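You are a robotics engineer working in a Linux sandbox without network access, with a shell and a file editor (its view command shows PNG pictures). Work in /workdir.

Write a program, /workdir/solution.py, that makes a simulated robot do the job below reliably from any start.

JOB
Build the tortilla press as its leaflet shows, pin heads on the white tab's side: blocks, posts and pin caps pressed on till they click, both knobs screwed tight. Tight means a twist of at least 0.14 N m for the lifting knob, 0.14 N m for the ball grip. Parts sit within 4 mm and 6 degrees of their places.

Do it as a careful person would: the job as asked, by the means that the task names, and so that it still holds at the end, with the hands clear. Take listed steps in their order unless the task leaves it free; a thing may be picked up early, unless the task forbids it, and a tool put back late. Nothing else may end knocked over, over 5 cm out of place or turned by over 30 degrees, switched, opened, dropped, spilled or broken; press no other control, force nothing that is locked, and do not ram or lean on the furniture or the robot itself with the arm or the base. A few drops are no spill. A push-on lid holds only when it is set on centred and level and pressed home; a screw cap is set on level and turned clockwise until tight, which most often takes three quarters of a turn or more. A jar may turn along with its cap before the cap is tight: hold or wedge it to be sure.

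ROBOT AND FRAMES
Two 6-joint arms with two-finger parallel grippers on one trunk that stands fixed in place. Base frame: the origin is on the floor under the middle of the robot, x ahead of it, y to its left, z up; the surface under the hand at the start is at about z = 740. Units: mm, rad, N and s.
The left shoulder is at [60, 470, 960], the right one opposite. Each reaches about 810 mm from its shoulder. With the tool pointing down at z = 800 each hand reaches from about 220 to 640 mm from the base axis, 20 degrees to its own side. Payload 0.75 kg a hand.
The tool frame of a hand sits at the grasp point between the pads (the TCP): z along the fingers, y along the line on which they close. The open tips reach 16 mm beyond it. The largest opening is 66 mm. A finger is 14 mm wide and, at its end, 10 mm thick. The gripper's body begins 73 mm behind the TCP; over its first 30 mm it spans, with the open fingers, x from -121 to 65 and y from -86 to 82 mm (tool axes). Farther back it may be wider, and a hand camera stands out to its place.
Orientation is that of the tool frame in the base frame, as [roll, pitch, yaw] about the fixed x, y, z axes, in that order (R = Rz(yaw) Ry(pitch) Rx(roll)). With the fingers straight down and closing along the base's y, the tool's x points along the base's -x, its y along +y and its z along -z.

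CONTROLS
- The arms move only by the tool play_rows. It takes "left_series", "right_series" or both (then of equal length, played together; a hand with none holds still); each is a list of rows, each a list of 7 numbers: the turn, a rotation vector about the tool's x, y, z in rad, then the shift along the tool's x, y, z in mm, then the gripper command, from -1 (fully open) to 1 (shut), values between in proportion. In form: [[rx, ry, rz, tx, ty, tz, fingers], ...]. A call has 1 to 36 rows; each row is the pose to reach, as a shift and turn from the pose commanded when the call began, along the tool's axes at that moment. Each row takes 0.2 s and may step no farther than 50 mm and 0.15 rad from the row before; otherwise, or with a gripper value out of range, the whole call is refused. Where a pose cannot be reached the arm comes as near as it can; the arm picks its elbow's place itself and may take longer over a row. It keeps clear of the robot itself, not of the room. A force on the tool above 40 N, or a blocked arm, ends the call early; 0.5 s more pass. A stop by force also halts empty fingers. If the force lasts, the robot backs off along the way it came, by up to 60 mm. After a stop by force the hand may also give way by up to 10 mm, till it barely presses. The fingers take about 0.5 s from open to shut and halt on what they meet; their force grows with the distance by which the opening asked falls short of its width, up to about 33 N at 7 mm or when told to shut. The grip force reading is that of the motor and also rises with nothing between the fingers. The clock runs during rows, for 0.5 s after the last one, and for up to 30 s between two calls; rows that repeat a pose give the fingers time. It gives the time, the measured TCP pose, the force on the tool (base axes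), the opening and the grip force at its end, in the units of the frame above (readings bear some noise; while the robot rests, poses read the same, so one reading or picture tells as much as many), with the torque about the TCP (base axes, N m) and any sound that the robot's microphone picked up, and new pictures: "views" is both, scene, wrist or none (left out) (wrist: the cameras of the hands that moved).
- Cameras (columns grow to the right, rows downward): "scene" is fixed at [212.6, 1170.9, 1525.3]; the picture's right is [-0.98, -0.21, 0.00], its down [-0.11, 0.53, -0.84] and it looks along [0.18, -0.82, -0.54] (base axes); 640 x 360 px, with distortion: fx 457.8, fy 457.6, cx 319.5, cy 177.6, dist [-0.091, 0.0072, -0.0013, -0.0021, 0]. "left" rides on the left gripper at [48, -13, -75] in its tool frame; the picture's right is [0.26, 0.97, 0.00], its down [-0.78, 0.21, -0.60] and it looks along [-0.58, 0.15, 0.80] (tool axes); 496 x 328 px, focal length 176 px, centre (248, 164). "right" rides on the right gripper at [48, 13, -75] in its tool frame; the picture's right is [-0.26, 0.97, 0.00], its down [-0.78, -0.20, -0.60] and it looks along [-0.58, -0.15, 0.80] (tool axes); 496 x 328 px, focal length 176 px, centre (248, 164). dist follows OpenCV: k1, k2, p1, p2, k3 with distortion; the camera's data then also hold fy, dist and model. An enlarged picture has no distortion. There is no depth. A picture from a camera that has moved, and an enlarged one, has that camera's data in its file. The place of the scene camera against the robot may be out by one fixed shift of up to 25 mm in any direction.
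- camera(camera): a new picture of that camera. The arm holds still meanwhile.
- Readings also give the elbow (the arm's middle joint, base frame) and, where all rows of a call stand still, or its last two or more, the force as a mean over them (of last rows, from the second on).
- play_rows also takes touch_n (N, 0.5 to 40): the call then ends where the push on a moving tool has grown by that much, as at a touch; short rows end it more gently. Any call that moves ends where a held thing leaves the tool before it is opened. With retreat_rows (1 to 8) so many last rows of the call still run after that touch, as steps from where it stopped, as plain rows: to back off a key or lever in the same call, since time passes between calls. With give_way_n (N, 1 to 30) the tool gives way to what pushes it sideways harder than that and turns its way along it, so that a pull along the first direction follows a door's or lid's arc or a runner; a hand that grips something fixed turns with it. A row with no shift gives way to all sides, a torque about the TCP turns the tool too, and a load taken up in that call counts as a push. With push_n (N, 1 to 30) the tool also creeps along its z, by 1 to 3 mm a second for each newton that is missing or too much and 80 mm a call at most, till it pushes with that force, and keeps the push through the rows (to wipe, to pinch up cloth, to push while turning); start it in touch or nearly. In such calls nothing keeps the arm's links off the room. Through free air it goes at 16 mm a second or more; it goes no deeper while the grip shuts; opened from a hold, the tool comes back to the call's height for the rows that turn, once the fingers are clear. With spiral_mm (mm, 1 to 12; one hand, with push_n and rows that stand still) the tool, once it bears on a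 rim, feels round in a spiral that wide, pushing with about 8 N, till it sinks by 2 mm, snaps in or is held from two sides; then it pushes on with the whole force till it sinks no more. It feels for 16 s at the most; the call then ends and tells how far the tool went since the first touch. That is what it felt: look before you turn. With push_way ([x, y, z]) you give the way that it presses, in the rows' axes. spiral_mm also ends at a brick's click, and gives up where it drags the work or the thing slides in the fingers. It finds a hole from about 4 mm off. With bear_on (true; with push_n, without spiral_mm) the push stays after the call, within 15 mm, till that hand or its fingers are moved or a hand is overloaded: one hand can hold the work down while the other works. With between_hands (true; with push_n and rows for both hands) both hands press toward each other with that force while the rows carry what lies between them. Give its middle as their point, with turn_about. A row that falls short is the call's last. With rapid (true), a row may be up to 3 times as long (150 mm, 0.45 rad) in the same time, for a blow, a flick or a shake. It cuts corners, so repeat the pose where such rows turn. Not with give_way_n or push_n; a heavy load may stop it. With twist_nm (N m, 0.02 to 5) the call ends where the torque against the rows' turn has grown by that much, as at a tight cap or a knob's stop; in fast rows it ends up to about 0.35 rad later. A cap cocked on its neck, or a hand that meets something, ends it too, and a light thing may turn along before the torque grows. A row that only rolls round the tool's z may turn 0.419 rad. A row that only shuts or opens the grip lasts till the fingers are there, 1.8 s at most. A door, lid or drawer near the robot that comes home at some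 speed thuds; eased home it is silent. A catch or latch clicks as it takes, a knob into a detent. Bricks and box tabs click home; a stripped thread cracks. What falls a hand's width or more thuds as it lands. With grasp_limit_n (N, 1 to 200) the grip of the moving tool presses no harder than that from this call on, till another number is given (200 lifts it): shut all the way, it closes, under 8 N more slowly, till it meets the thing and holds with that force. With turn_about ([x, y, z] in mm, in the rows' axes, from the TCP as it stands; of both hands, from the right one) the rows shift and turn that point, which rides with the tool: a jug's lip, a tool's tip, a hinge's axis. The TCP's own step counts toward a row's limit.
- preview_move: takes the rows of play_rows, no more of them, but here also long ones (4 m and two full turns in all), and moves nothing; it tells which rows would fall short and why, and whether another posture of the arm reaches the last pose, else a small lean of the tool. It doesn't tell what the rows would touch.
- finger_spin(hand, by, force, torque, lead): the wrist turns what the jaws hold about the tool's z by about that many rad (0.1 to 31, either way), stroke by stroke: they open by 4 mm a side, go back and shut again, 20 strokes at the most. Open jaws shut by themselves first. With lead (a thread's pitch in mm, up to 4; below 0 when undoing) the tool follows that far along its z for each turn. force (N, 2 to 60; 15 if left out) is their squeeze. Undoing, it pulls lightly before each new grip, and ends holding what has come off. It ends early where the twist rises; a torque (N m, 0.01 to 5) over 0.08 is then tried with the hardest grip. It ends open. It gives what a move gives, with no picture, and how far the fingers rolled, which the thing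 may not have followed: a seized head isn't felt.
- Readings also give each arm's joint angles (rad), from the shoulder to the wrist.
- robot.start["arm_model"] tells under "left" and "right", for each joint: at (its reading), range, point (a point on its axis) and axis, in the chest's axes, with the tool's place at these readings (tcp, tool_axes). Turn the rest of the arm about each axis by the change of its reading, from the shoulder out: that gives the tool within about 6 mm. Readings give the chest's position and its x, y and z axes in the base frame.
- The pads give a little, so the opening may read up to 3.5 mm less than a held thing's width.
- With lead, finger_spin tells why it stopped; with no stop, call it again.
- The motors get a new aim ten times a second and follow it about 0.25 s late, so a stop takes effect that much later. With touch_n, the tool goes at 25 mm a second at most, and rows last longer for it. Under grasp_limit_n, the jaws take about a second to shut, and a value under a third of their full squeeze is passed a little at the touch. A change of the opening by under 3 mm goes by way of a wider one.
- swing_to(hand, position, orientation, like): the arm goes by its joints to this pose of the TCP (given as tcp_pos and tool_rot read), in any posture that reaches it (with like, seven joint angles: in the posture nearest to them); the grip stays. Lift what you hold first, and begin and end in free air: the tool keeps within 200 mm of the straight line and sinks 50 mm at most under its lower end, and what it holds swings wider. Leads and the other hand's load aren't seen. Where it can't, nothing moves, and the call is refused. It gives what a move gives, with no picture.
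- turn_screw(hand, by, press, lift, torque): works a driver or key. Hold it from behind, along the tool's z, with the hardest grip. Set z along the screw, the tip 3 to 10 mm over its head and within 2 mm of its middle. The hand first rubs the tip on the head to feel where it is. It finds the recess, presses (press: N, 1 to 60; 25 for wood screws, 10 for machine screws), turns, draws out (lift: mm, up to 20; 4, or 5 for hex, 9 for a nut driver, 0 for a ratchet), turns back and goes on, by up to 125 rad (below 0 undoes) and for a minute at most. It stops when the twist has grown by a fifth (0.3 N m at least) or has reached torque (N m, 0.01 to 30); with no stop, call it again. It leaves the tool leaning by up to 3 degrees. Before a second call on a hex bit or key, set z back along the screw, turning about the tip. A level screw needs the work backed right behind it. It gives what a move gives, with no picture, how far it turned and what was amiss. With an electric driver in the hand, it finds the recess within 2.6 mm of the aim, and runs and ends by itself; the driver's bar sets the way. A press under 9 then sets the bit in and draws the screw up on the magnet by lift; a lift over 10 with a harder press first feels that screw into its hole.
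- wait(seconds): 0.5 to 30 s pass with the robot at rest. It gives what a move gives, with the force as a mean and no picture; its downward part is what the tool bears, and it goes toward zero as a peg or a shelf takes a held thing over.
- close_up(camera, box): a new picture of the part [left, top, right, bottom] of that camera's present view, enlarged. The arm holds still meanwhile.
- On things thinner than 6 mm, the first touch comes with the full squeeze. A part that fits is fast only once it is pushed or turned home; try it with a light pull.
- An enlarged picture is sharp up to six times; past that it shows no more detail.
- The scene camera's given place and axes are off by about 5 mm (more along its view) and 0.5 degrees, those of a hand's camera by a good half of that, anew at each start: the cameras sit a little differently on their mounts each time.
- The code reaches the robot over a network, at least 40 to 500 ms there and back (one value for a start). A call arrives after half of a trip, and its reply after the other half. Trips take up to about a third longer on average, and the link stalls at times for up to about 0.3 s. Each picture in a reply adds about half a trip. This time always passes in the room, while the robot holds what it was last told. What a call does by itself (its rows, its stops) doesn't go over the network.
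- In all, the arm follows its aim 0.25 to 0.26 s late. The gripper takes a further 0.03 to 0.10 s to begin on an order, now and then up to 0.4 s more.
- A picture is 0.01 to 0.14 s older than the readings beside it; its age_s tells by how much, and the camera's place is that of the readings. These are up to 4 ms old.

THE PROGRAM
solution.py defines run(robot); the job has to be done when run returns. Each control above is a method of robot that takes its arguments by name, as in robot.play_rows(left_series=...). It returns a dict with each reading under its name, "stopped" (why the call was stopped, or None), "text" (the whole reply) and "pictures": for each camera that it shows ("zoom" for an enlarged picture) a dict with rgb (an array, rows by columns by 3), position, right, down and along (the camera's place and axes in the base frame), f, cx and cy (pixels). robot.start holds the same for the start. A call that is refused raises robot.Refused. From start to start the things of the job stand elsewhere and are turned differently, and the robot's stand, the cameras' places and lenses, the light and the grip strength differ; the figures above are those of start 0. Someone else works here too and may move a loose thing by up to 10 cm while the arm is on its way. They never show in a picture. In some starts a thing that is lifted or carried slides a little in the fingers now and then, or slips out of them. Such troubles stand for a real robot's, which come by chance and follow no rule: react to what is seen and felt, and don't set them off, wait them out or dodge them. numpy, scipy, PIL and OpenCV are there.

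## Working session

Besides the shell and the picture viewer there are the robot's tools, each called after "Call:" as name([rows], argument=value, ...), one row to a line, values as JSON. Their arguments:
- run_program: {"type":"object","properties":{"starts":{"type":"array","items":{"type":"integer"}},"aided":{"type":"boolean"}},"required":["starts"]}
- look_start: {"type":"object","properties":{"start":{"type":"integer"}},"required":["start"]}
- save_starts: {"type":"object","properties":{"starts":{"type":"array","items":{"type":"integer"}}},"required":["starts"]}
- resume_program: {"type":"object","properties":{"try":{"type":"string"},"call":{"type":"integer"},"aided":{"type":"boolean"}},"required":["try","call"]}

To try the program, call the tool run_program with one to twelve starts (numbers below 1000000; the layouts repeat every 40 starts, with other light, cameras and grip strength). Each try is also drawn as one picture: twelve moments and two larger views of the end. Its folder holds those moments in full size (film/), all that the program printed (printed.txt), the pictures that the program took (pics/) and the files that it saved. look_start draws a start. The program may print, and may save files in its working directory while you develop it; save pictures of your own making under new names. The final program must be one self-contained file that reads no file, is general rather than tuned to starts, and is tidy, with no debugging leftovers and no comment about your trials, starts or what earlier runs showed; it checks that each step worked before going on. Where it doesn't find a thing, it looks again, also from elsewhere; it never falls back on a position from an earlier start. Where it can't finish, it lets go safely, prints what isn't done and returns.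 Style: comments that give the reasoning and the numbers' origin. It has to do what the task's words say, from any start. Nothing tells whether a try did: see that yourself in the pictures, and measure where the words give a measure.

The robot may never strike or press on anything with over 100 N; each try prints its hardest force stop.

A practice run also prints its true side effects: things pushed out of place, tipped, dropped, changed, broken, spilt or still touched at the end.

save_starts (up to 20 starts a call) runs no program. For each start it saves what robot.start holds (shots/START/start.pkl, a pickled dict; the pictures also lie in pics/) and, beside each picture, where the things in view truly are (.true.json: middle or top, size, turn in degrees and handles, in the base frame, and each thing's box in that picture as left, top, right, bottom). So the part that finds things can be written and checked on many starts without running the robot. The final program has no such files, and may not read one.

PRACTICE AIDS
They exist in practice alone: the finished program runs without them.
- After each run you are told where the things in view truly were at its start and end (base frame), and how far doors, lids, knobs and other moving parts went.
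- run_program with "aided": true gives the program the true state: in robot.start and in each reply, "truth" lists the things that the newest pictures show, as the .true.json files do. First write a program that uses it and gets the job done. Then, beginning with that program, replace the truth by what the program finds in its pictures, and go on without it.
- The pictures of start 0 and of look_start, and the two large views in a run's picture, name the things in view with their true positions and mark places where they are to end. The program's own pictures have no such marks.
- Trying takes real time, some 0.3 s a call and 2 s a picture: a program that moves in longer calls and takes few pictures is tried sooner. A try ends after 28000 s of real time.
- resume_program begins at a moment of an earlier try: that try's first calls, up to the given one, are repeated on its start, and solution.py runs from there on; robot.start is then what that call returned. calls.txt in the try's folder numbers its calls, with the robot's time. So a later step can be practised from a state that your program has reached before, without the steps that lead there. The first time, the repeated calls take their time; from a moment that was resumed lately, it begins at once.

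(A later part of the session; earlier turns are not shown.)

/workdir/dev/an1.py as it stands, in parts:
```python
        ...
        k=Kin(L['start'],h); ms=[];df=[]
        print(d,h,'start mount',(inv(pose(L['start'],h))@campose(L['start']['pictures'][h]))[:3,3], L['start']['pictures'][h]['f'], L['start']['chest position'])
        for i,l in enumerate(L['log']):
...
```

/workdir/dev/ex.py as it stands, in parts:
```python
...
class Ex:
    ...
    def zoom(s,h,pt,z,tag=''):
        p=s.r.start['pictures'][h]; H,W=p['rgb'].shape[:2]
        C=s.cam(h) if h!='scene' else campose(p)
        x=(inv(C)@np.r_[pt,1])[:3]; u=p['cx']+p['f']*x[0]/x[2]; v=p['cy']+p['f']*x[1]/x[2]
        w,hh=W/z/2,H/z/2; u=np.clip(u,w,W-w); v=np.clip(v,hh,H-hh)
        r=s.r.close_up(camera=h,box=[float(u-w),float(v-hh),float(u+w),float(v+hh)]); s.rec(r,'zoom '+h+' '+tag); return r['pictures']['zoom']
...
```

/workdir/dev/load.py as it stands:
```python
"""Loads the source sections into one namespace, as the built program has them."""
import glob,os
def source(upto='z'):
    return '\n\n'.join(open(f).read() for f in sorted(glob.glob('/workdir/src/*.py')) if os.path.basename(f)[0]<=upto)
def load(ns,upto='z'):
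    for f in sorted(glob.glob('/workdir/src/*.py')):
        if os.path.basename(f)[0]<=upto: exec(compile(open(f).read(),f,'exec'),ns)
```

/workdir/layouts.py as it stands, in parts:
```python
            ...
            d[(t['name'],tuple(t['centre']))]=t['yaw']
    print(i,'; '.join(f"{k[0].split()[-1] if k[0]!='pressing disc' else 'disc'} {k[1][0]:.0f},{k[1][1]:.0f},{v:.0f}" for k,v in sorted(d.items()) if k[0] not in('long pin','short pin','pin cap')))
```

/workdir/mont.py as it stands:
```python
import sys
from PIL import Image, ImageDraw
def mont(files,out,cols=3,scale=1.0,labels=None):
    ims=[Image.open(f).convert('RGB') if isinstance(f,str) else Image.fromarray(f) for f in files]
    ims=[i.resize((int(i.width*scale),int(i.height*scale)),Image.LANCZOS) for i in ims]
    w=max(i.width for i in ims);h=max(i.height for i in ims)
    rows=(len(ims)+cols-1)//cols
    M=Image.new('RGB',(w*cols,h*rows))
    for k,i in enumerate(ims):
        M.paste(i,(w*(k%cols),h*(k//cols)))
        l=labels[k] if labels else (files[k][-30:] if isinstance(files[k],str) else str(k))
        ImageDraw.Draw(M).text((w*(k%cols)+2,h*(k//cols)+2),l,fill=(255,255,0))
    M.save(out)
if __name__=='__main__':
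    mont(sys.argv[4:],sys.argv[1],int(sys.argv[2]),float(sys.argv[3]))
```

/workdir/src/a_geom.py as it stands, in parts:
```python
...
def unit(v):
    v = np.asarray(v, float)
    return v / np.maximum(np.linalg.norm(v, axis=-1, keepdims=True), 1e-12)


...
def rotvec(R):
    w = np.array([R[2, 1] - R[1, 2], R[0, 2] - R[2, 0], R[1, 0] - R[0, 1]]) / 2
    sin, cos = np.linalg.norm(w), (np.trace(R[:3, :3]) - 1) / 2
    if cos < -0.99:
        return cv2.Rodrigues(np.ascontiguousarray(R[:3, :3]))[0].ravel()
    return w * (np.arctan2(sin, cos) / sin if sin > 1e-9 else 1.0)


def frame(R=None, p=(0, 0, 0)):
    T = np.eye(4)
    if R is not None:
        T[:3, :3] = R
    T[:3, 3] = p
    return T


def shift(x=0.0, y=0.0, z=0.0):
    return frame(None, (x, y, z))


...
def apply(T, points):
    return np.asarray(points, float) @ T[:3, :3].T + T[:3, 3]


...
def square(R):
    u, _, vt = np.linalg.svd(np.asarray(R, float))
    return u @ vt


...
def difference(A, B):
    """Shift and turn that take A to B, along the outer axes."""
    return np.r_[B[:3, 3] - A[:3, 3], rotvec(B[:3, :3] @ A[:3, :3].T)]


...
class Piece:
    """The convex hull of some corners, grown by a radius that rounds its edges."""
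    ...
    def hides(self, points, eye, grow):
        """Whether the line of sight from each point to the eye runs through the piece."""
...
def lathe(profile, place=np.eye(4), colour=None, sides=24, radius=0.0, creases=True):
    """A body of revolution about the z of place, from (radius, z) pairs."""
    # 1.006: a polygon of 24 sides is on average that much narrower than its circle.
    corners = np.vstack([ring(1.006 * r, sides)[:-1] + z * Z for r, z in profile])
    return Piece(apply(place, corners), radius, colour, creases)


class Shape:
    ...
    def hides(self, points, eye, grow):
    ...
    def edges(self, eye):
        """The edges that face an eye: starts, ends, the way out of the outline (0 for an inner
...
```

```bash
cd /workdir; cat > src/c_vision.py <<'E'
# ----------------------------------------------------------------------------------------------
# Fitting shapes to the edges in pictures
# ----------------------------------------------------------------------------------------------
# Brightness and two colour differences. The colours count double: shadows and wood grain are
# mostly steps in brightness, the outlines of the parts are steps in colour too.
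OPPONENT = np.array([[0.33, 0.34, 0.33], [1.6, -1.6, 0.0], [0.8, 0.8, -1.6]], np.float32)


class Picture:
    def __init__(self, data):
        self.rgb = np.asarray(data["rgb"], np.uint8)
        self.height, self.width = self.rgb.shape[:2]
        self.f, self.centre = data["f"], np.array([data["cx"], data["cy"]]) - 0.5
        self.read = frame(square(np.array([data["right"], data["down"], data["along"]]).T),
                          data["position"])
        self.colours = cv2.GaussianBlur(self.rgb.astype(np.float32), (0, 0), 0.6) @ OPPONENT.T
        self.steps = None

    def project(self, points):
        return self.f * points[..., :2] / np.maximum(points[..., 2:], 1.0) + self.centre

    def rays(self, pixels):
        flat = (np.asarray(pixels, float) - self.centre) / self.f
        return np.concatenate([flat, np.ones_like(flat[..., :1])], -1)

    def inside(self, pixels, margin=0):
        return ((pixels >= margin) & (pixels <= np.array([self.width, self.height]) - 1 - margin)).all(-1)

    def sample(self, image, pixels):
        flat = pixels.reshape(len(pixels), -1, 2).astype(np.float32)
        values = cv2.remap(image, flat, None, cv2.INTER_LINEAR, borderMode=cv2.BORDER_REPLICATE)
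        return values.reshape(pixels.shape[:-1] + image.shape[2:])

    def step_maps(self):
        """For 8 directions: how strong a step across that direction each pixel shows (0 to 1)."""
        if self.steps is None:
            smooth = cv2.GaussianBlur(self.colours, (0, 0), 0.7)
            level = cv2.GaussianBlur(smooth[..., 0], (0, 0), 2.0)[..., None] + 20
            du = cv2.Sobel(smooth, cv2.CV_32F, 1, 0, scale=1 / 8) / level
            dv = cv2.Sobel(smooth, cv2.CV_32F, 0, 1, scale=1 / 8) / level
            uu, uv, vv = (du * du).sum(-1), (du * dv).sum(-1), (dv * dv).sum(-1)
            self.steps = np.zeros((8,) + uu.shape, np.float32)
            for k in range(8):
                c, s = np.cos(k * np.pi / 8), np.sin(k * np.pi / 8)
                across = c * c * uu + 2 * c * s * uv + s * s * vv
                along = uu + vv - across
                strength = np.sqrt(np.maximum(across - 4 * along, 0))
                self.steps[k] = cv2.dilate(strength / (strength + 0.04), np.ones((3, 3)))
        return self.steps

    def find_steps(self, pixels, normals, span):
        """The four strongest steps within span pixels across each point: offsets and strengths."""
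        offsets = np.arange(-span - 2, span + 3)
        tangents = normals[:, ::-1] * [1, -1]
        grid = (pixels[:, None, None] + offsets[:, None, None] * normals[:, None, None]
                + np.array([-1.5, 0, 1.5])[:, None] * tangents[:, None, None])
        profile = self.sample(self.colours, grid).mean(2)
        slope = np.linalg.norm(profile[:, 2:] - profile[:, :-2], axis=-1) / 2
        before, peak, after = slope[:, :-2], slope[:, 1:-1], slope[:, 2:]
        level = (profile[:, :-4, 0] + profile[:, 4:, 0]) / 2 + 20
        strength = np.where((peak > before) & (peak >= after), peak / level, 0)
        at = offsets[2:-2] + np.clip((after - before) / (2 * (2 * peak - before - after) + 1e-6), -0.5, 0.5)
        best = np.argsort(-strength, 1)[:, :4]
        strength = np.take_along_axis(strength, best, 1)
        return np.take_along_axis(at, best, 1), strength ** 2 / (strength ** 2 + 0.035 ** 2)


class Outline:
    """Points along the visible edges of a shape in one picture."""

    def __init__(self, picture, shape, pose, blockers=(), spacing=4.0, most=400):
        """pose and the blockers' poses are given in the camera's frame."""
        eye = inv(pose)[:3, 3]
        starts, ends, out, piece = shape.edges(eye)
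        a, b = apply(pose, starts), apply(pose, ends)
        length = np.linalg.norm(picture.project(a) - picture.project(b), axis=1)
        length = np.minimum(length, 3 * picture.width) * (np.maximum(a[:, 2], b[:, 2]) > 20)
        total = np.r_[0, np.cumsum(length)]
        along = np.arange(spacing / 2, total[-1], spacing)
        edge = np.searchsorted(total, along, "right") - 1
        share = (along - total[edge]) / length[edge]
        points = starts[edge] + share[:, None] * (ends - starts)[edge]
        seen = apply(pose, points)
        keep = np.flatnonzero((seen[:, 2] > 20) & picture.inside(picture.project(seen), 4))
        keep = keep[~shape.hides(points[keep] + 0.3 * out[edge[keep]], eye, -0.3)]
        for other, other_pose in blockers:
            back = inv(other_pose)
            keep = keep[~other.hides(apply(back, seen[keep]), back[:3, 3], getattr(other, "margin", -0.3))]
        if len(keep) > most:
            keep = keep[np.linspace(0, len(keep) - 1, most).astype(int)]
        edge = edge[keep]
        self.picture, self.points, self.piece = picture, points[keep], piece[edge]
        self.ways, self.out = unit(ends - starts)[edge], out[edge]
        self.pixels = picture.project(seen[keep])
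        tangents = unit(picture.project(apply(pose, self.points + 0.1 * self.ways)) - self.pixels)
        self.normals = tangents[:, ::-1] * [1, -1]
        outward = picture.project(apply(pose, self.points + 0.1 * self.out)) - self.pixels
        self.normals *= np.where(np.sum(outward * self.normals, 1) < 0, -1, 1)[:, None]
        self.outer = self.out.any(1)

    def best_shift(self, reach):
        """The shift in pixels, up to reach, that lays the outline best on the picture's steps."""
        maps = self.picture.step_maps()
        bins = np.round(np.arctan2(self.normals[:, 1], self.normals[:, 0]) / (np.pi / 8)).astype(int) % 8
        padded = np.pad(maps, ((0, 0), (reach, reach), (reach, reach)), constant_values=0.15)
        score = np.zeros((2 * reach + 1, 2 * reach + 1), np.float32)
        for k, (u, v) in zip(bins, np.round(self.pixels).astype(int)):
            score += padded[k, v:v + 2 * reach + 1, u:u + 2 * reach + 1]
        score = cv2.GaussianBlur(score, (0, 0), 1.0)
        v, u = np.mgrid[-reach:reach + 1, -reach:reach + 1]
        best = np.argmax(score * (1 - 0.15 * (u * u + v * v) / reach ** 2))
        return np.array([u.flat[best], v.flat[best]], float)

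    def rates(self, pose):
        """Pixels that each point moves in u and v for a shift and turn of the shape in its own axes."""
        seen = apply(pose, self.points)
        slope = np.zeros((len(seen), 2, 3))
        slope[:, 0, 0] = slope[:, 1, 1] = 1
        slope[:, :, 2] = -seen[:, :2] / seen[:, 2:]
        slope = (slope * (self.picture.f / seen[:, 2])[:, None, None]) @ pose[:3, :3]
        return np.concatenate([slope, np.cross(self.points[:, None], slope)], 2)


def nudged(pose, step):
    return pose @ frame(rot(step[3:]), step[:3])


def own_difference(A, B):
    D = inv(A) @ B
    return np.r_[D[:3, 3], rotvec(D)]


class Fit:
    """The pose of a shape in the camera's frame, from pictures taken at one place.

    spread is the covariance of the guess, as a shift and turn in the shape's own axes.
    support is the share of the visible outline that found its edge."""

    def __init__(self, pictures, shape, guess, spread, blockers=(), start=None, slide=True):
        self.pose = guess if start is None else start
        self.support, self.count, self.spread = 0.0, 0, spread
        weight = np.linalg.inv(spread)
        widest = sorted(pictures, key=lambda picture: picture.f)[:1]
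        if slide:
            self.slide(widest[0], shape, spread, blockers)
        for used, span, widths in ((widest, 12, (6, 4, 3)), (pictures, 8, (4, 2.5, 1.5)),
                                   (pictures, 4, (1.5, 1.0, 0.8))):
            self.outlines = [Outline(picture, shape, self.pose, blockers) for picture in used]
            self.outlines = [outline for outline in self.outlines if len(outline.points)]
            self.count = sum(len(outline.points) for outline in self.outlines)
            if self.count < 8:
                self.support = 0.0
                continue
            found = [o.picture.find_steps(o.pixels, o.normals, span) for o in self.outlines]
            offsets, strengths = (np.vstack(column) for column in zip(*found))
            rates = np.vstack([np.einsum("nk,nkj->nj", o.normals, o.rates(self.pose)) for o in self.outlines])
            trust = np.concatenate([np.where(o.outer, 1.0, 0.5) for o in self.outlines])
            prior, step = own_difference(guess, self.pose), np.zeros(6)
            for width in np.repeat(widths, 3):
                misses = offsets - (rates @ step)[:, None]
                odds = strengths * np.exp(-0.5 * (misses / width) ** 2)
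                shares = odds / (odds.sum(1, keepdims=True) + 0.1)
                # Neighbouring points err alike: 8 of them are worth one independent reading.
                worth = trust / (8 * (0.5 * width) ** 2)
                information = (rates.T * (shares.sum(1) * worth)) @ rates + weight
                step = np.linalg.solve(information, rates.T @ ((shares * offsets).sum(1) * worth) - weight @ prior)
            self.pose, self.spread = nudged(self.pose, step), np.linalg.inv(information)
            self.hits = (strengths * np.exp(-0.5 * (misses / 1.5) ** 2)).max(1)
            self.support = float(np.average(self.hits, weights=trust))
        off = own_difference(guess, self.pose)
        self.surprise = float(np.sqrt(off @ weight @ off))

    def slide(self, picture, shape, spread, blockers):
        """A first, wide search: the outline slides over the picture as a whole."""
        outline = Outline(picture, shape, self.pose, blockers, most=200)
        if len(outline.points) < 8:
            return
        rates = outline.rates(self.pose).mean(0)
        pixel_spread = rates @ spread @ rates.T
        reach = int(np.clip(3 * np.sqrt(np.linalg.eigvalsh(pixel_spread)[-1]), 4, 90))
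        gain = spread @ rates.T @ np.linalg.inv(pixel_spread + 0.01 * np.eye(2))
        self.pose = nudged(self.pose, gain @ outline.best_shift(reach))


def carried(spread, T):
    """A covariance of shifts and turns in one frame, as seen in a frame that stands at T in it."""
    R, p = T[:3, :3], T[:3, 3]
    A = np.zeros((6, 6))
    A[:3, :3] = A[3:, 3:] = R.T
    A[:3, 3:] = R.T @ np.cross(np.eye(3), p).T
    return A @ spread @ A.T


def spread_of(shifts, degrees):
    return np.diag(np.r_[np.ones(3) * shifts, np.ones(3) * degrees * DEG] ** 2)
E
cat > dev/vz.py <<'E'
import sys,pickle,glob,json; sys.path[:0]=['/workdir/dev','/workdir']
import load; load.load(globals())
from mont import mont
np.set_printoptions(precision=2,suppress=True,linewidth=200)
def draw(pic,items,blockers=(),k=2,crop=None):
    im=cv2.resize(pic.rgb,None,fx=k,fy=k,interpolation=cv2.INTER_CUBIC)
    for n,(shape,pose) in enumerate(items):
        o=Outline(pic,shape,pose,blockers,spacing=3,most=3000)
        for (u,v),out in zip(o.pixels,o.outer):
            cv2.circle(im,(int(((u+.5)*k-.5)*16),int(((v+.5)*k-.5)*16)),12,[(0,255,0),(255,0,255),(0,255,255),(255,255,0)][n%4] if out else (80,160,255),-1,cv2.LINE_AA,4)
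    return im
def rpose(r,h):
    a,b,c=r[h+'_tool_rot']; return frame(rot(c*Z)@rot(b*Y)@rot(a*X),r[h+'_tcp_pos'])
def true_pose(t):
    return frame(rot(t['yaw']*DEG*Z),[t['centre'][0],t['centre'][1],t['foot_top_z'][0]])
def shapefit(make,p0,data,free=None,iters=4,span=5,verbose=True,sig=None):
    """data: list of [pics,pose,spread,blockers]; joint fit of shape parameters and poses"""
    p=dict(p0); free=free or list(p)
    for it in range(iters):
        shape=make(**p); H=np.zeros((len(free),)*2); g=np.zeros(len(free)); sup=[]
        alts=[make(**{**p,k:p[k]+0.2}) for k in free]
        for d in data:
            pics,pose,spread,bl=d
            f=Fit(pics,shape,pose,spread,bl,slide=False); d[1]=pose=f.pose; sup.append(f.support)
            if f.support<0.3: continue
            A=[];b=[];w=[]
            for pic in pics:
                o=Outline(pic,shape,pose,bl,spacing=2,most=2000)
                if len(o.points)<5: continue
                off,st=pic.find_steps(o.pixels,o.normals,span if it<2 else 3)
                od=st*np.exp(-.5*(off/(span/1.5 if it<2 else 1.2))**2); i=od.argmax(1); n=np.arange(len(i))
                cols=[]
                for alt in alts:
                    s,e,out,pc=alt.edges(inv(pose)[:3,3]); s=pic.project(apply(pose,s)); e=pic.project(apply(pose,e))
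                    dv=e-s; t=np.clip(((o.pixels[:,None]-s)*dv).sum(-1)/((dv*dv).sum(-1)+1e-9),0,1); c=s+t[...,None]*dv-o.pixels[:,None]
                    dist=np.linalg.norm(c,axis=-1)+20*np.abs(o.normals@unit(dv).T)+100*(pc[None]!=o.piece[:,None]); j=dist.argmin(1)
                    cols.append(np.where(dist[n,j]<8,(c[n,j]*o.normals).sum(1)/0.2,0))
                A.append(np.c_[np.einsum('nk,nkj->nj',o.normals,o.rates(pose)),np.array(cols).T]); b.append(off[n,i]); w.append(od[n,i]/(od[n,i]+.1)/8)
            A=np.vstack(A);b=np.concatenate(b);w=np.concatenate(w)
            M=(A.T*w)@A; v=(A.T*w)@b; M[:6,:6]+=np.linalg.inv(spread); S=M[6:,:6]@np.linalg.inv(M[:6,:6])
            H+=M[6:,6:]-S@M[:6,6:]; g+=v[6:]-S@v[:6]
        H+=np.eye(len(free))*0.5
        st=np.linalg.solve(H,g)
        for k,s in zip(free,st): p[k]+=s
    if verbose: print(' '.join(f'{k}={p[k]:.2f}({s:.2f})' for k,s in zip(free,np.sqrt(np.diag(np.linalg.inv(H))))),'support',np.round(np.percentile(sup,[0,25,50,100]),2))
    return p
E
cat > dev/an4.py <<'E'
from vz import *
def base(L=115,W=75,H=22,r=1.,xa=80,xb=104,xc=80,xd=104,yp=20,yh=30,dr=3,dt=2,dz=30,dh=32):
    ps=[box((-L,L),(-W,W),(0,H),r)]
    for x,y in [(xa,yp),(xb,yp),(-xc,yh),(-xd,yh)]:
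        for s in (1,-1): ps.append(lathe([(dr,H-1),(dr,dz),(dt,dh)],shift(x,s*y),creases=False))
    return Shape(ps)
def fingers(gap):
    ps=[Piece([(x*w,s*(gap/2+t),z) for x in(-1,1) for (w,t,z) in [(7,0,16),(7,10,16),(16,0,-40),(16,45,-40)]]) for s in (1,-1)]
    s=Shape(ps); s.margin=4; return s
if __name__=='__main__':
  S=base(); data=[];meta=[]
  for d in sorted(glob.glob('runs/007_*')):
    L=pickle.load(open(d+'/log.pkl','rb')); B=true_pose([t for t in L['start']['truth'] if t['name']=='press base'][0])
    for i,l in enumerate(L['log']):
        if l['what'].startswith('zoom'):
            h=l['what'].split()[1]; pic=Picture(l['r']['pictures']['zoom']); r=L['log'][i-1]['r']; tool=rpose(r,h)
            g=inv(pic.read)@B; sp=carried(spread_of(5,4),inv(tool)@B); bl=[(fingers(66),inv(pic.read)@tool)]
            f=Fit([pic],S,g,sp,bl); f=Fit([pic],S,g,sp,bl,start=f.pose,slide=False)
            data.append([[pic],f.pose,sp,bl]); meta.append((d,h,r,B,f.support))
  print(np.round([m[-1] for m in meta],2))
  mont([draw(d[0][0],[(S,d[1])],d[3],k=1) for d in data[:36:3]],'v/a.png',4)
  keep=[i for i,m in enumerate(meta) if m[-1]>0.45]; data=[data[i] for i in keep]; meta=[meta[i] for i in keep]
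  p=shapefit(base,dict(W=75,H=22,xa=80,xb=104,xc=80,xd=104,yp=20,yh=30,dr=3,dt=2,dz=30,dh=32),data)
  pickle.dump([(m[:4],d[0][0].read,d[1]) for m,d in zip(meta,data)],open('v/basefits.pkl','wb'))
E
time python3 dev/an4.py
```

```text
[0.86 0.85 0.88 0.84 0.9  0.86 0.85 0.91 0.73 0.86 0.88 0.89 0.91 0.87 0.85 0.9  0.92 0.86 0.85 0.88 0.84 0.76 0.92 0.72 0.62 0.93 0.91 0.69 0.87 0.7  0.89 0.81 0.79 0.83 0.7  0.91 0.9  0.93 0.62
 0.88 0.7  0.63 0.9  0.92 0.94 0.79 0.91 0.89 0.91 0.56 0.89 0.8  0.91 0.62 0.9  0.94 0.8  0.76 0.88 0.79 0.9  0.81 0.9  0.9  0.9  0.89 0.95 0.91 0.89 0.89 0.83 0.9  0.59 0.85 0.92 0.85 0.69 0.89
 0.87 0.88 0.89 0.83 0.7  0.89 0.86 0.68 0.71 0.62 0.87 0.92 0.92 0.91 0.87 0.91 0.91 0.8  0.88 0.87 0.88 0.89 0.92 0.9 ]
W=74.71(0.06) H=19.77(0.14) xa=79.62(0.11) xb=103.74(0.11) xc=80.03(0.11) xd=104.06(0.11) yp=18.96(0.06) yh=29.86(0.07) dr=2.61(0.04) dt=2.40(1.41) dz=29.35(0.20) dh=28.89(1.41) support [0.6  0.84 0.89 0.95]
real	2m4.462s
user	2m1.298s
sys	0m1.906s
```

View /workdir/v/a.png

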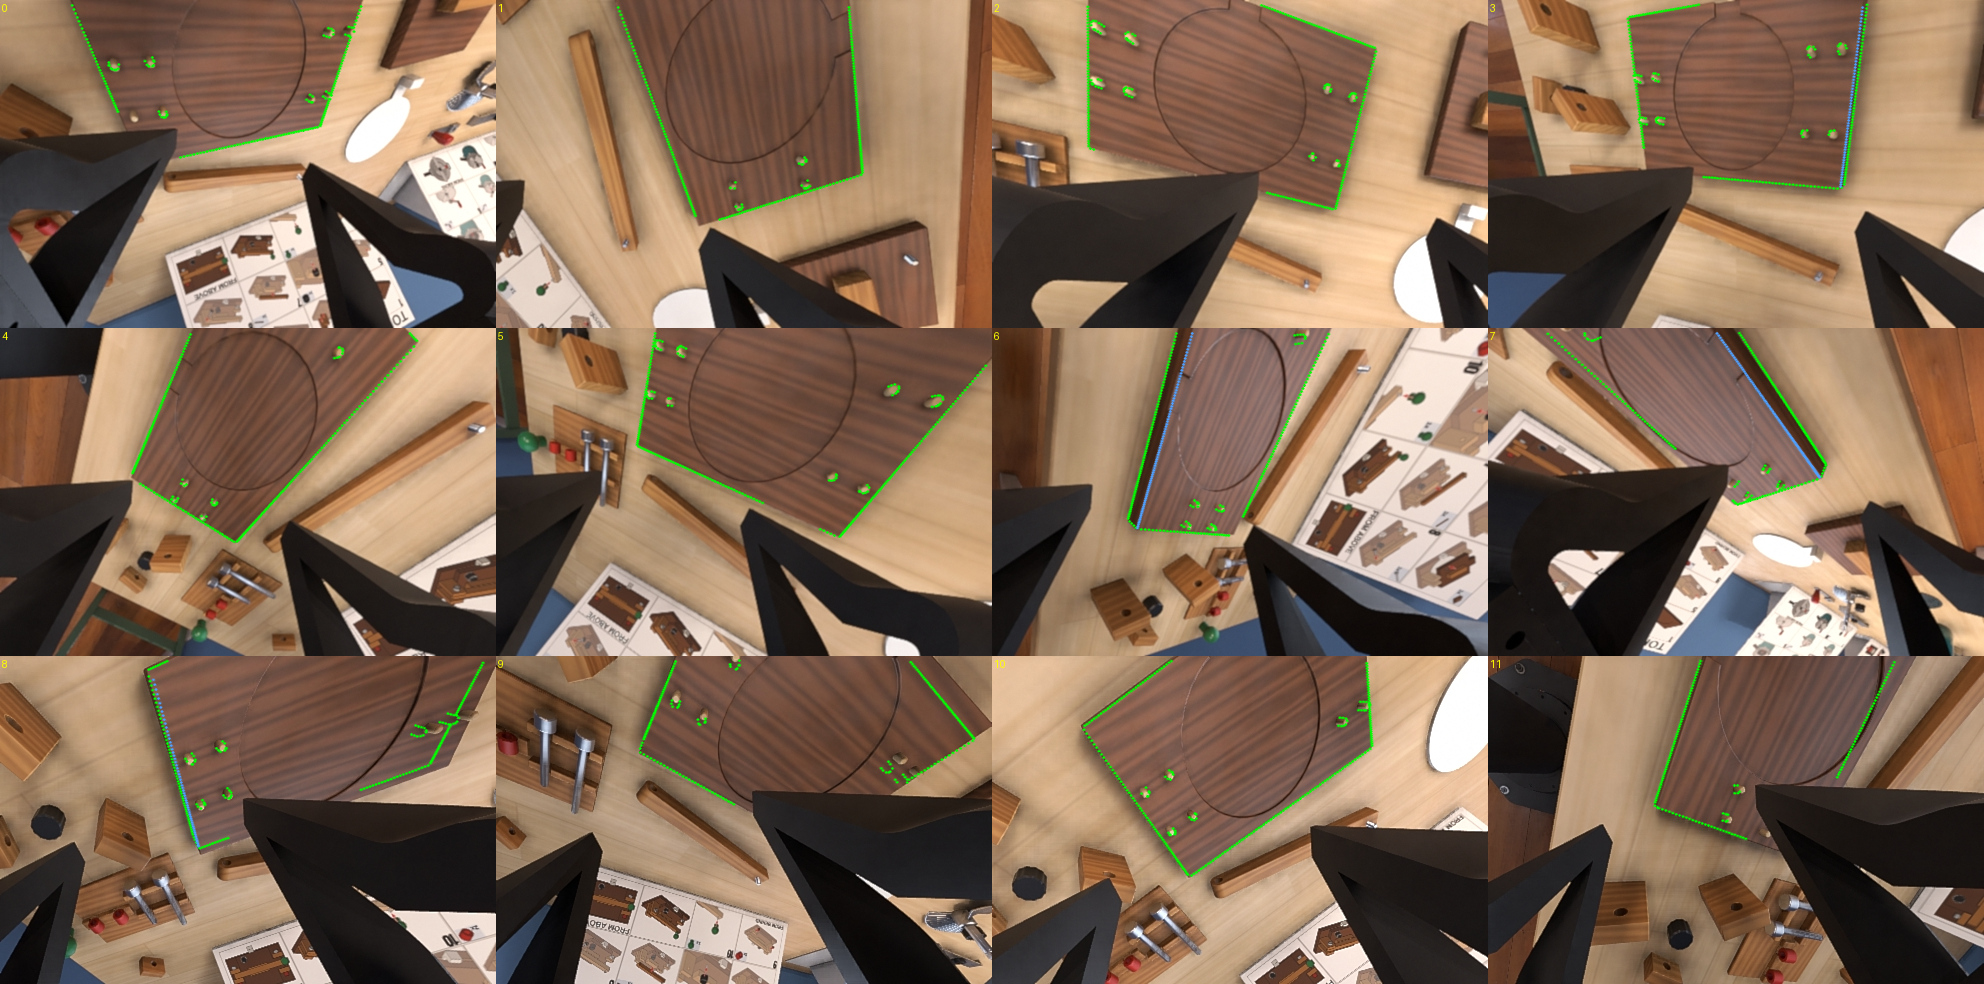

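```bash
cd /workdir; cat > dev/an5.py <<'E'
from vz import *
import an4, an2
S=an4.base(H=20,yp=19,dr=2.8,dz=28,dh=30)
F=pickle.load(open('v/basefits.pkl','rb'))
out={}
for (d,h,r,B),read,pose in F:
    tool=rpose(r,h); mount=inv(tool)@read
    true=B@inv(pose)@inv(mount)
    q=np.array(r[h+'_joint angles'])[[0,1,3,4,5,6]]
    out.setdefault((d,h),[]).append(np.r_[q,difference(tool,true)*[1,1,1,57.3,57.3,57.3],own_difference(tool,true)*[1,1,1,57.3,57.3,57.3]])
for k in list(out)[:3]:
    print(k); print(np.round(np.array(out[k]),1)[:14])
E
python3 dev/an5.py
```

```text
('runs/007_start1', 'left')
[[  1.    0.9   0.7  -0.4   1.7   0.7   2.   -0.1  -2.7   1.9   0.7  -1.2  -1.7  -0.7   2.8  -1.5   0.6   1.7]
 [  0.9   1.    0.5  -0.2   1.8   1.7   0.4   4.1   0.6   0.3  -0.   -1.6  -3.3   2.4   0.4   0.1  -0.4   1.6]
 [  0.4   0.3   2.    0.6   0.8  -0.1  -2.2  -0.8  -1.1   1.1   0.1  -2.4   2.1  -0.6   1.3  -0.9   1.3   2.1]
 [  0.7   0.5   1.1  -0.    1.3   1.6  -3.2   4.2   0.8   0.7  -1.1  -1.9  -1.1   4.9  -2.    0.4  -0.8   2.2]
 [  1.1   0.3   1.4  -0.2   1.5   1.9   5.2   0.1  -0.5   1.5   1.   -1.6  -3.6  -3.6   1.2  -1.3  -0.4   2. ]
 [  0.5   0.5   1.3   0.5   1.3   0.4  -3.1   0.3  -2.    0.8  -1.1  -2.1   2.8   1.4   2.   -1.1  -0.1   2.3]
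 [  0.5   0.7   0.9   0.2   1.8   0.6  -0.7  -0.5  -1.3   0.6   0.4  -1.9   0.3  -0.5   1.4  -1.2   0.3   1.6]
 [  0.4   0.2   1.9   0.5   1.1   0.7  -1.7   0.1  -2.9   0.4  -0.3  -2.3   0.4   1.8   2.8  -0.9   0.2   2.2]
 [  0.9   0.    2.4  -0.3   0.4   1.8  -8.4   5.2  13.9  -0.6  -0.5  -3.    1.6   3.5 -16.6   1.1   1.    2.7]
 [  0.3   0.6   1.3   0.5   1.5   0.   -3.    0.1   0.2   0.6  -0.6  -2.    2.8  -0.6   0.6  -1.1   0.5   1.9]
 [  1.1   0.5   1.5  -0.3   1.    0.7   2.    0.5  -3.3   2.2  -0.2  -1.8  -0.2   1.3   3.7  -1.3   0.8   2.4]
 [  0.5   0.3   1.5   0.6   1.2  -0.5  -3.6  -0.5  -2.    1.   -0.9  -2.1   2.8  -1.7   2.5  -0.7   1.2   2. ]
 [  0.8   0.6   1.1   0.2   1.4  -0.5  -2.9   0.8  -2.8   1.3  -0.8  -2.    1.8  -2.    3.1  -1.1   1.3   1.9]
 [  0.4   0.2   2.    0.8   0.7  -0.7  -3.   -1.2  -2.    1.   -0.2  -2.3   2.8  -1.4   2.   -0.3   1.3   2.1]]
('runs/007_start1', 'right')
[[  1.1   0.7   1.2  -0.4   0.9   2.7   5.6  -8.3 -11.2  -0.9  -0.4  -1.9 -10.5  -1.2  10.7  -0.5  -1.7   1.1]
 [  1.    0.7   1.2  -0.1   0.8   1.8  -1.4  -8.9  -4.5   0.7  -3.6  -0.8  -5.1  -8.6   0.8  -2.9  -2.3  -0.2]
 [  1.    0.6   1.3  -0.    1.1   1.1  -1.9  -7.9  -3.6  -1.3  -3.9  -1.    1.6  -8.5   2.3   1.   -4.    0.3]
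 [  1.    0.9   0.7  -0.1   1.2   1.7   6.7  -6.6 -11.2  -1.7   0.2  -1.9  -8.9  -4.9  10.6   1.5  -1.5   1.4]
 [  1.    0.7   1.    0.    0.9   0.8   9.4  -0.9 -10.4  -1.5   1.2  -1.4  -5.4  -7.2  10.7   1.7   0.9   1.4]
 [  1.    0.9   0.7  -0.2   1.4   0.3  -7.   -7.1  -4.7   0.4  -4.4  -0.3  10.8  -0.    2.3   2.7  -3.5   0.1]
 [  1.3   0.5   1.4  -0.5   0.9   2.   13.1  -6.8  -7.   -0.8  -0.1  -2.1 -11.6  -4.2  10.8   1.3  -1.2   1.4]
 [  1.2   0.5   1.5  -0.4   0.7   1.5   0.6  -0.   -7.1  -2.1  -1.8  -2.7   2.3  -2.8   6.1   2.6  -2.7   0.7]
 [  1.    0.4   1.4   0.    0.9   1.2   9.8  -2.4  -6.5  -2.2   1.6  -1.5  -9.2  -2.9   7.1   2.7   0.5   1.5]
 [  1.2   0.6   1.2  -0.2   1.1   2.1   3.5 -22.2  -5.9   3.9  -1.2  -1.  -19.5 -12.1   3.6  -3.3   2.    1.7]
 [  0.7   0.7   1.2   0.6   1.2   1.3 -18.8  -0.4   6.1  -4.6  -9.2   0.3  15.1 -12.8  -0.4  -2.   -9.5  -3.3]
 [  1.    0.5   1.6   0.2   0.7   1.8   1.9 -14.   -5.5   3.    1.   -0.4 -13.   -7.8   0.4  -1.2   2.8   1. ]]
('runs/007_start2', 'left')
[[  1.    1.    0.5  -0.4   1.8   0.7  -0.4  15.2   7.1  -7.2   1.2   3.1   4.   16.3  -1.2   6.9   0.7  -3.7]
 [  0.4   0.3   1.9   0.6   0.8  -0.1  -2.7   2.6  -0.3  -1.2   0.3   3.7   3.    2.   -0.9   0.9  -1.5  -3.5]
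 [  0.7   0.5   1.   -0.    1.3   1.6 -11.4  -1.3   1.7  -3.5  -0.9   2.4   8.5   7.1  -3.7   2.9   1.4  -2.8]
 [  1.1   0.4   1.4  -0.2   1.5   1.9  -7.9  -4.2  -3.5  -2.7   0.6   2.4   9.2   2.2   1.3   0.9   2.4  -2.5]
 [  0.5   0.5   1.2   0.5   1.3   0.4  -6.5   0.9   1.5  -1.8   0.1   3.1   6.7   0.7  -0.9   2.3  -1.1  -2.5]
 [  0.5   0.7   0.8   0.2   1.9   0.6  -7.4  -0.6  -0.4  -1.5  -0.7   2.5   7.   -0.4   2.7   2.2  -0.6  -2. ]
 [  0.4   0.2   1.9   0.5   1.1   0.7  12.4   0.2  -2.3  -2.1   1.    3.2 -11.1  -6.    0.3   2.3   1.1  -3.1]
 [  0.9   0.    2.4  -0.3   0.4   1.8   1.2  -5.7  -7.2  -1.6   3.1   3.8   3.5  -2.4   8.3  -1.1   1.9  -4.6]
 [  0.4   0.6   1.2   0.5   1.5   0.   -3.6   0.1   2.6  -0.6   0.2   3.    3.8  -1.7  -1.4   1.1  -1.3  -2.6]
 [  1.1   0.5   1.4  -0.3   1.    0.7  -6.9   1.5  -2.4  -2.7   1.3   2.5   7.1  -2.4  -0.1   1.9  -0.1  -3.3]
 [  0.5   0.4   1.5   0.6   1.3  -0.5  -2.    1.7   0.3  -0.7   0.5   3.4   2.5  -0.6  -0.8  -0.   -1.9  -3. ]
 [  0.8   0.6   1.1   0.2   1.5  -0.5   2.7 -11.2   2.4   2.    1.2   2.1 -11.6  -1.2  -1.4   0.4   1.9  -2.4]
 [  0.4   0.3   2.    0.8   0.7  -0.6  -0.4   5.   -1.3  -0.9   0.8   3.7   2.4   4.3  -1.6  -0.1  -1.5  -3.6]
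 [  0.5   0.5   1.4   0.3   1.1  -1.   -1.6   2.4   2.3  -1.1  -0.8   3.3   1.7  -1.4  -3.   -1.7  -1.3  -2.9]]
```

```bash
cd /workdir; cat > dev/an6.py <<'E'
from vz import *
from PIL import Image
# table colour per picture and chroma scatter of labelled parts
names={'press base':'dark','top plate':'dark','lever post':'oak','hinge block':'oak','press lever':'oak','pressing disc':'white','ball grip':'green','lifting knob':'black','pin cap':'red'}
def feat(rgb):
    l=np.log(rgb.astype(float)+6); return np.stack([l[...,0]-l[...,1],l[...,1]-l[...,2],l[...,1]],-1)
def table(rgb):
    f=feat(rgb[::3,::3]).reshape(-1,3); m=np.array([.19,.32,5.15]); 
    for s in (1.6,1.2,1,1,1):
        w=np.exp(-.5*(((f-m)/(np.array([.05,.08,.3])*s))**2).sum(1)); m=w@f/w.sum()
    return m,w.mean()
for s in range(20):
    print(s,*[f"{c} {table(np.array(Image.open(f'shots/{s}/pics/000_{c}.png').convert('RGB')))[0]}" for c in('left','right')], set(t['foot_top_z'][0] for t in json.load(open(f'shots/{s}/pics/000_left.true.json'))['things'] if t['name'] in ('press base','top plate')))
ims=[np.array(Image.open(f).convert('RGB')) for f in sorted(glob.glob('runs/00[67]*/pics/*zoom.png'))[::2]+glob.glob('shots/*/pics/000_[lr]*.png')]
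P=np.vstack([cv2.GaussianBlur(i,(0,0),1)[::2,::2].reshape(-1,3) for i in ims]); P=P[P.max(1)>45]; f=feat(P)
out=[]
for a,b,ra,rb in ((0,1,(-.3,1),(-.3,1.1)),(0,2,(-.3,1),(3.4,5.6)),(1,2,(-.3,1.1),(3.4,5.6))):
    H=np.histogram2d(f[:,b],f[:,a],200,(rb,ra))[0]; C=np.stack([np.histogram2d(f[:,b],f[:,a],200,(rb,ra),weights=P[:,k])[0] for k in range(3)],-1)/(H[...,None]+1e-9)
    g=np.clip(np.log1p(H)/np.log(H.max()),0,1)
    im=cv2.applyColorMap((g*255).astype(np.uint8),cv2.COLORMAP_TURBO)[...,::-1]; im=cv2.resize(im,(600,600),interpolation=0).copy()
    for v in np.arange(-.2,6,.2):
        x=int((v-ra[0])/(ra[1]-ra[0])*600); y=int((v-rb[0])/(rb[1]-rb[0])*600)
        cv2.putText(im,f'{v:.1f}',(x-8,590),0,.4,(255,255,255)); cv2.putText(im,f'{v:.1f}',(2,y+4),0,.4,(255,255,255)); cv2.line(im,(x,0),(x,575),(90,90,90)); cv2.line(im,(25,y),(600,y),(90,90,90))
    out.append(im)
mont(out,'v/a.png',3)
E
python3 dev/an6.py
```

```text
0 left [0.22 0.3  5.13] right [0.21 0.31 5.19] {740.0}
1 left [0.2  0.25 5.07] right [0.15 0.2  5.35] {740.0}
2 left [0.19 0.32 5.07] right [0.14 0.25 5.27] {740.0}
3 left [0.2  0.32 5.09] right [0.15 0.28 5.3 ] {740.0}
4 left [0.18 0.26 5.25] right [0.11 0.22 5.24] {740.0}
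5 left [0.23 0.28 4.96] right [0.18 0.24 5.02] {740.0}
6 left [0.18 0.25 5.07] right [0.15 0.22 5.12] {740.0}
7 left [0.24 0.32 5.04] right [0.16 0.27 5.12] {740.0}
8 left [0.24 0.27 5.19] right [0.21 0.25 5.09] {740.0}
9 left [0.2  0.28 5.26] right [0.16 0.27 5.34] {740.0}
10 left [0.17 0.26 5.1 ] right [0.21 0.28 5.14] {740.0}
11 left [0.21 0.35 4.98] right [0.22 0.33 5.15] {740.0}
12 left [0.2  0.29 5.14] right [0.16 0.28 5.38] {740.0}
13 left [0.21 0.3  5.19] right [0.2  0.29 5.16] {740.0}
14 left [0.25 0.35 5.02] right [0.23 0.34 5.23] {740.0}
15 left [0.16 0.26 5.12] right [0.13 0.27 5.31] {740.0}
16 left [0.18 0.3  5.1 ] right [0.21 0.3  5.09] {740.0}
17 left [0.18 0.25 5.24] right [0.16 0.24 5.37] {740.0}
18 left [0.18 0.23 5.14] right [0.13 0.2  5.19] {740.0}
19 left [0.18 0.28 5.15] right [0.17 0.28 5.17] {740.0}
```

View /workdir/v/a.png

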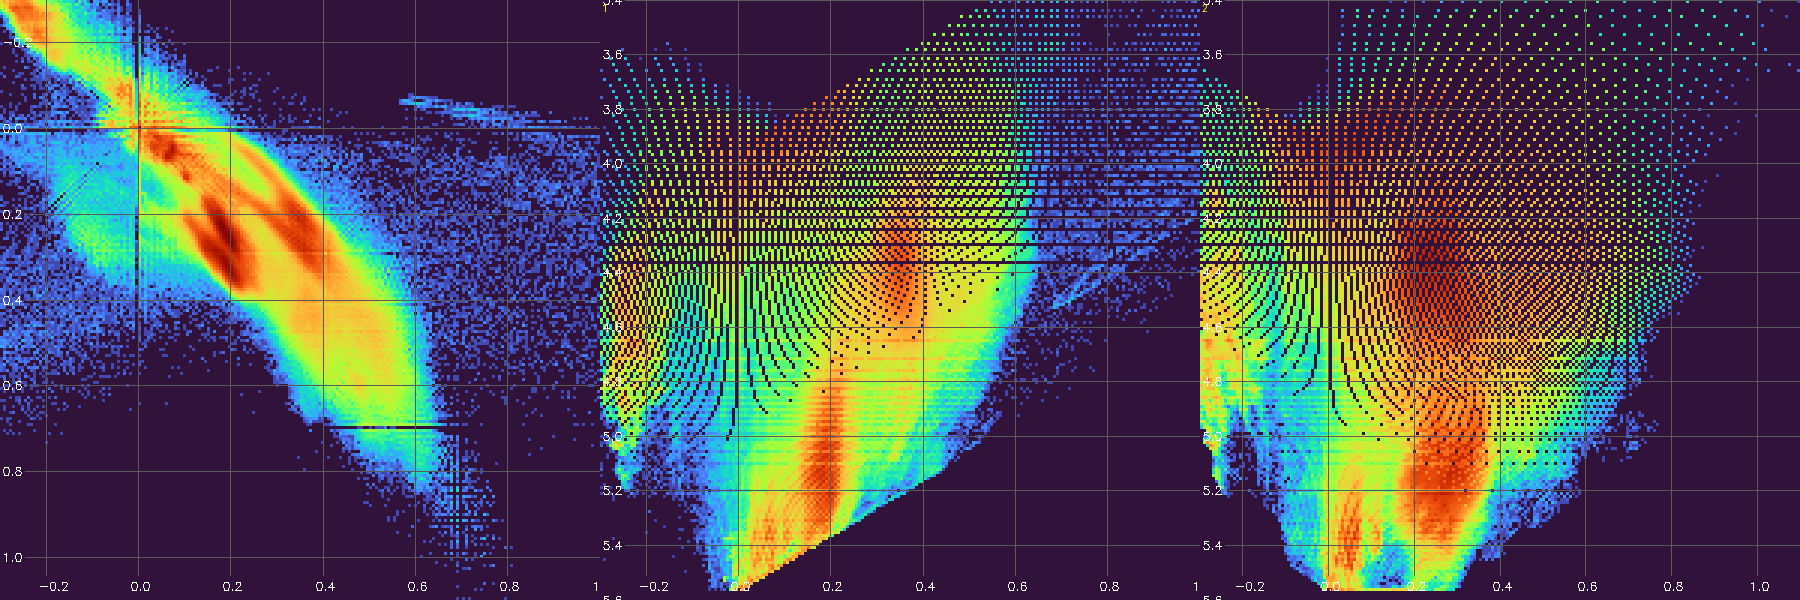

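```bash
cd /workdir; python3 - <<'E'
s=open('src/c_vision.py').read()
s=s.replace('''

class Picture:
    def __init__(self, data):
''','''
# The materials as Gaussians over (log R/G, log G/B, log G), with the table's own colour moved to
# TABLE_TINT: name, mean, standard deviations, correlations (first with second, first with third,
# second with third).
TABLE_TINT = np.array([0.19, 0.28])
MATERIALS = [
    ("table", (0.19, 0.28, 5.08), (0.03, 0.05, 0.25), (0.6, -0.4, -0.3)),
    ("dark", (0.34, 0.21, 4.3), (0.08, 0.11, 0.35), (0.85, 0.0, 0.0)),
    ("oak", (0.39, 0.50, 4.65), (0.08, 0.12, 0.35), (0.7, -0.4, -0.3)),
    ("white", (0.04, 0.03, 5.3), (0.04, 0.05, 0.25), (0.5, 0.0, 0.0)),
    ("grey", (0.03, -0.02, 4.6), (0.08, 0.10, 0.4), (0.7, 0.0, 0.0)),
    ("black", (0.03, -0.02, 3.5), (0.11, 0.13, 0.4), (0.6, 0.0, 0.0)),
    ("green", (-0.55, 0.42, 4.4), (0.22, 0.14, 0.4), (-0.5, 0.0, 0.0)),
    ("red", (1.05, 0.05, 3.9), (0.25, 0.10, 0.4), (0.3, -0.5, 0.0)),
]
# What each kind of piece may look like.
LOOKS = {"dark": ("dark",), "oak": ("oak",), "dowel": ("table", "oak"), "white": ("white", "grey"),
         "steel": ("white", "grey", "black"), "black": ("black", "grey"), "green": ("green",),
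         "red": ("red",), "table": ("table",)}


def log_colours(rgb):
    logs = np.log(np.asarray(rgb, np.float32) + 6)
    return np.stack([logs[..., 0] - logs[..., 1], logs[..., 1] - logs[..., 2], logs[..., 1]], -1)


def table_tint(rgb):
    """The colour cast of a camera, from the table's colour in a wide picture (mean shift)."""
    values, mode = log_colours(rgb[::3, ::3]).reshape(-1, 3), np.r_[TABLE_TINT, 5.1]
    for width in (1.6, 1.2, 1.0, 1.0, 1.0):
        weights = np.exp(-0.5 * (((values - mode) / (width * np.array([0.05, 0.08, 0.3]))) ** 2).sum(1))
        mode = weights @ values / (weights.sum() + 1e-9)
    return mode[:2] - TABLE_TINT


class Picture:
    def __init__(self, data, tint=(0.0, 0.0)):
''')
s=s.replace('''        self.colours = cv2.GaussianBlur(self.rgb.astype(np.float32), (0, 0), 0.6) @ OPPONENT.T
        self.steps = None
''','''        smooth = cv2.GaussianBlur(self.rgb.astype(np.float32), (0, 0), 0.6)
        self.colours = smooth @ OPPONENT.T
        self.logs = log_colours(smooth) - np.float32([*tint, 0])
        self.steps, self.odds = None, None

    def looks(self, kind):
        """For each pixel the chance that it shows this kind of piece."""
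        if self.odds is None:
            odds = {}
            for name, mean, deviations, (ab, ac, bc) in MATERIALS:
                cover = np.outer(deviations, deviations) * [[1, ab, ac], [ab, 1, bc], [ac, bc, 1]]
                whiten = np.linalg.inv(np.linalg.cholesky(cover)).astype(np.float32)
                far = (((self.logs - np.float32(mean)) @ whiten.T) ** 2) @ np.ones(3, np.float32)
                # Student's t with 9 degrees of freedom: shadows and glare lie far out.
                odds[name] = odds.get(name, 0) + np.linalg.det(whiten) / (1 + far / 9) ** 6
            total = sum(odds.values()) + np.float32(0.02)
            self.odds = {look: sum(odds[name] for name in names) / total for look, names in LOOKS.items()}
        return self.odds[kind]
''')
s=s.replace('''    def find_steps(self, pixels, normals, span):
        """The four strongest steps within span pixels across each point: offsets and strengths."""
''','''    def find_steps(self, pixels, normals, kinds, span):
        """The four best steps within span pixels across each point: offsets and strengths. On an
        outline, a step counts in full only where the piece's colour ends at it."""
''')
s=s.replace('''        best = np.argsort(-strength, 1)[:, :4]
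        strength = np.take_along_axis(strength, best, 1)
        return np.take_along_axis(at, best, 1), strength ** 2 / (strength ** 2 + 0.035 ** 2)
''','''        strength = strength ** 2 / (strength ** 2 + 0.035 ** 2)
        for kind in set(kinds) - {""}:
            which = kinds == kind
            own = self.sample(self.looks(kind), grid[which]).mean(2)
            strength[which] *= 0.2 + 0.8 * np.clip(1.5 * (own[:, :-4] - own[:, 4:]), 0, 1)
        best = np.argsort(-strength, 1)[:, :4]
        return np.take_along_axis(at, best, 1), np.take_along_axis(strength, best, 1)
''')
s=s.replace('''        self.outer = self.out.any(1)
''','''        self.outer = self.out.any(1)
        self.kinds = np.where(self.outer, np.array([p.colour or "" for p in shape.pieces])[self.piece], "")
''')
s=s.replace('''        padded = np.pad(maps, ((0, 0), (reach, reach), (reach, reach)), constant_values=0.15)
        score = np.zeros((2 * reach + 1, 2 * reach + 1), np.float32)
        for k, (u, v) in zip(bins, np.round(self.pixels).astype(int)):
            score += padded[k, v:v + 2 * reach + 1, u:u + 2 * reach + 1]
''','''        rim, size = reach + 4, 2 * reach + 1
        padded = np.pad(maps, ((0, 0), (rim, rim), (rim, rim)), constant_values=0.2)
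        own = {kind: np.pad(self.picture.looks(kind), rim, mode="edge") for kind in set(self.kinds) - {""}}

        def window(image, pixel):
            u, v = np.round(pixel).astype(int) + 4
            return image[v:v + size, u:u + size]

        score = np.zeros((size, size), np.float32)
        for k, pixel, normal, kind in zip(bins, self.pixels, self.normals, self.kinds):
            if kind:
                ends = window(own[kind], pixel - 3 * normal) - window(own[kind], pixel + 3 * normal)
                score += window(padded[k], pixel) * (0.2 + 0.8 * np.maximum(ends, 0))
            else:
                score += 0.4 * window(padded[k], pixel)
''')
s=s.replace("o.picture.find_steps(o.pixels, o.normals, span)","o.picture.find_steps(o.pixels, o.normals, o.kinds, span)")
s=s.replace("((widest, 12, (6, 4, 3)), (pictures, 8, (4, 2.5, 1.5)),","((widest, 20, (12, 8, 5)), (pictures, 9, (4, 2.5, 1.5)),")
open('src/c_vision.py','w').write(s)
s=open('dev/vz.py').read()
s=s.replace("pic.find_steps(o.pixels,o.normals,span","pic.find_steps(o.pixels,o.normals,o.kinds,span")
s+='''
def classes(pic):
    col={'table':(230,210,150),'dark':(110,40,110),'oak':(255,130,0),'white':(255,255,255),'black':(30,30,30),'green':(0,200,0),'red':(255,0,0)}
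    return np.clip(sum(pic.looks(k)[...,None]*np.array(c) for k,c in col.items()),0,255).astype(np.uint8)
'''
open('dev/vz.py','w').write(s)
E
cat > dev/an7.py <<'E'
from vz import *
out=[]
for s in (1,4,8,14):
    d=pickle.load(open(f'shots/{s}/start.pkl','rb'))
    for h in('left','right'):
        p=d['pictures'][h]; out.append(classes(Picture(p,table_tint(p['rgb']))))
L=pickle.load(open('runs/006_start1/log.pkl','rb'))
z=[(l['what'].split()[1],l['r']['pictures']['zoom']) for l in L['log'] if l['what'].startswith('zoom')]
for i in (0,8,15,17,20,24,27,28):
    h,p=z[i]; out.append(classes(Picture(p,table_tint(L['start']['pictures'][h]['rgb']))))
mont(out,'v/a.png',4,0.8)
E
python3 dev/an7.py
```

```text
(no output)
```

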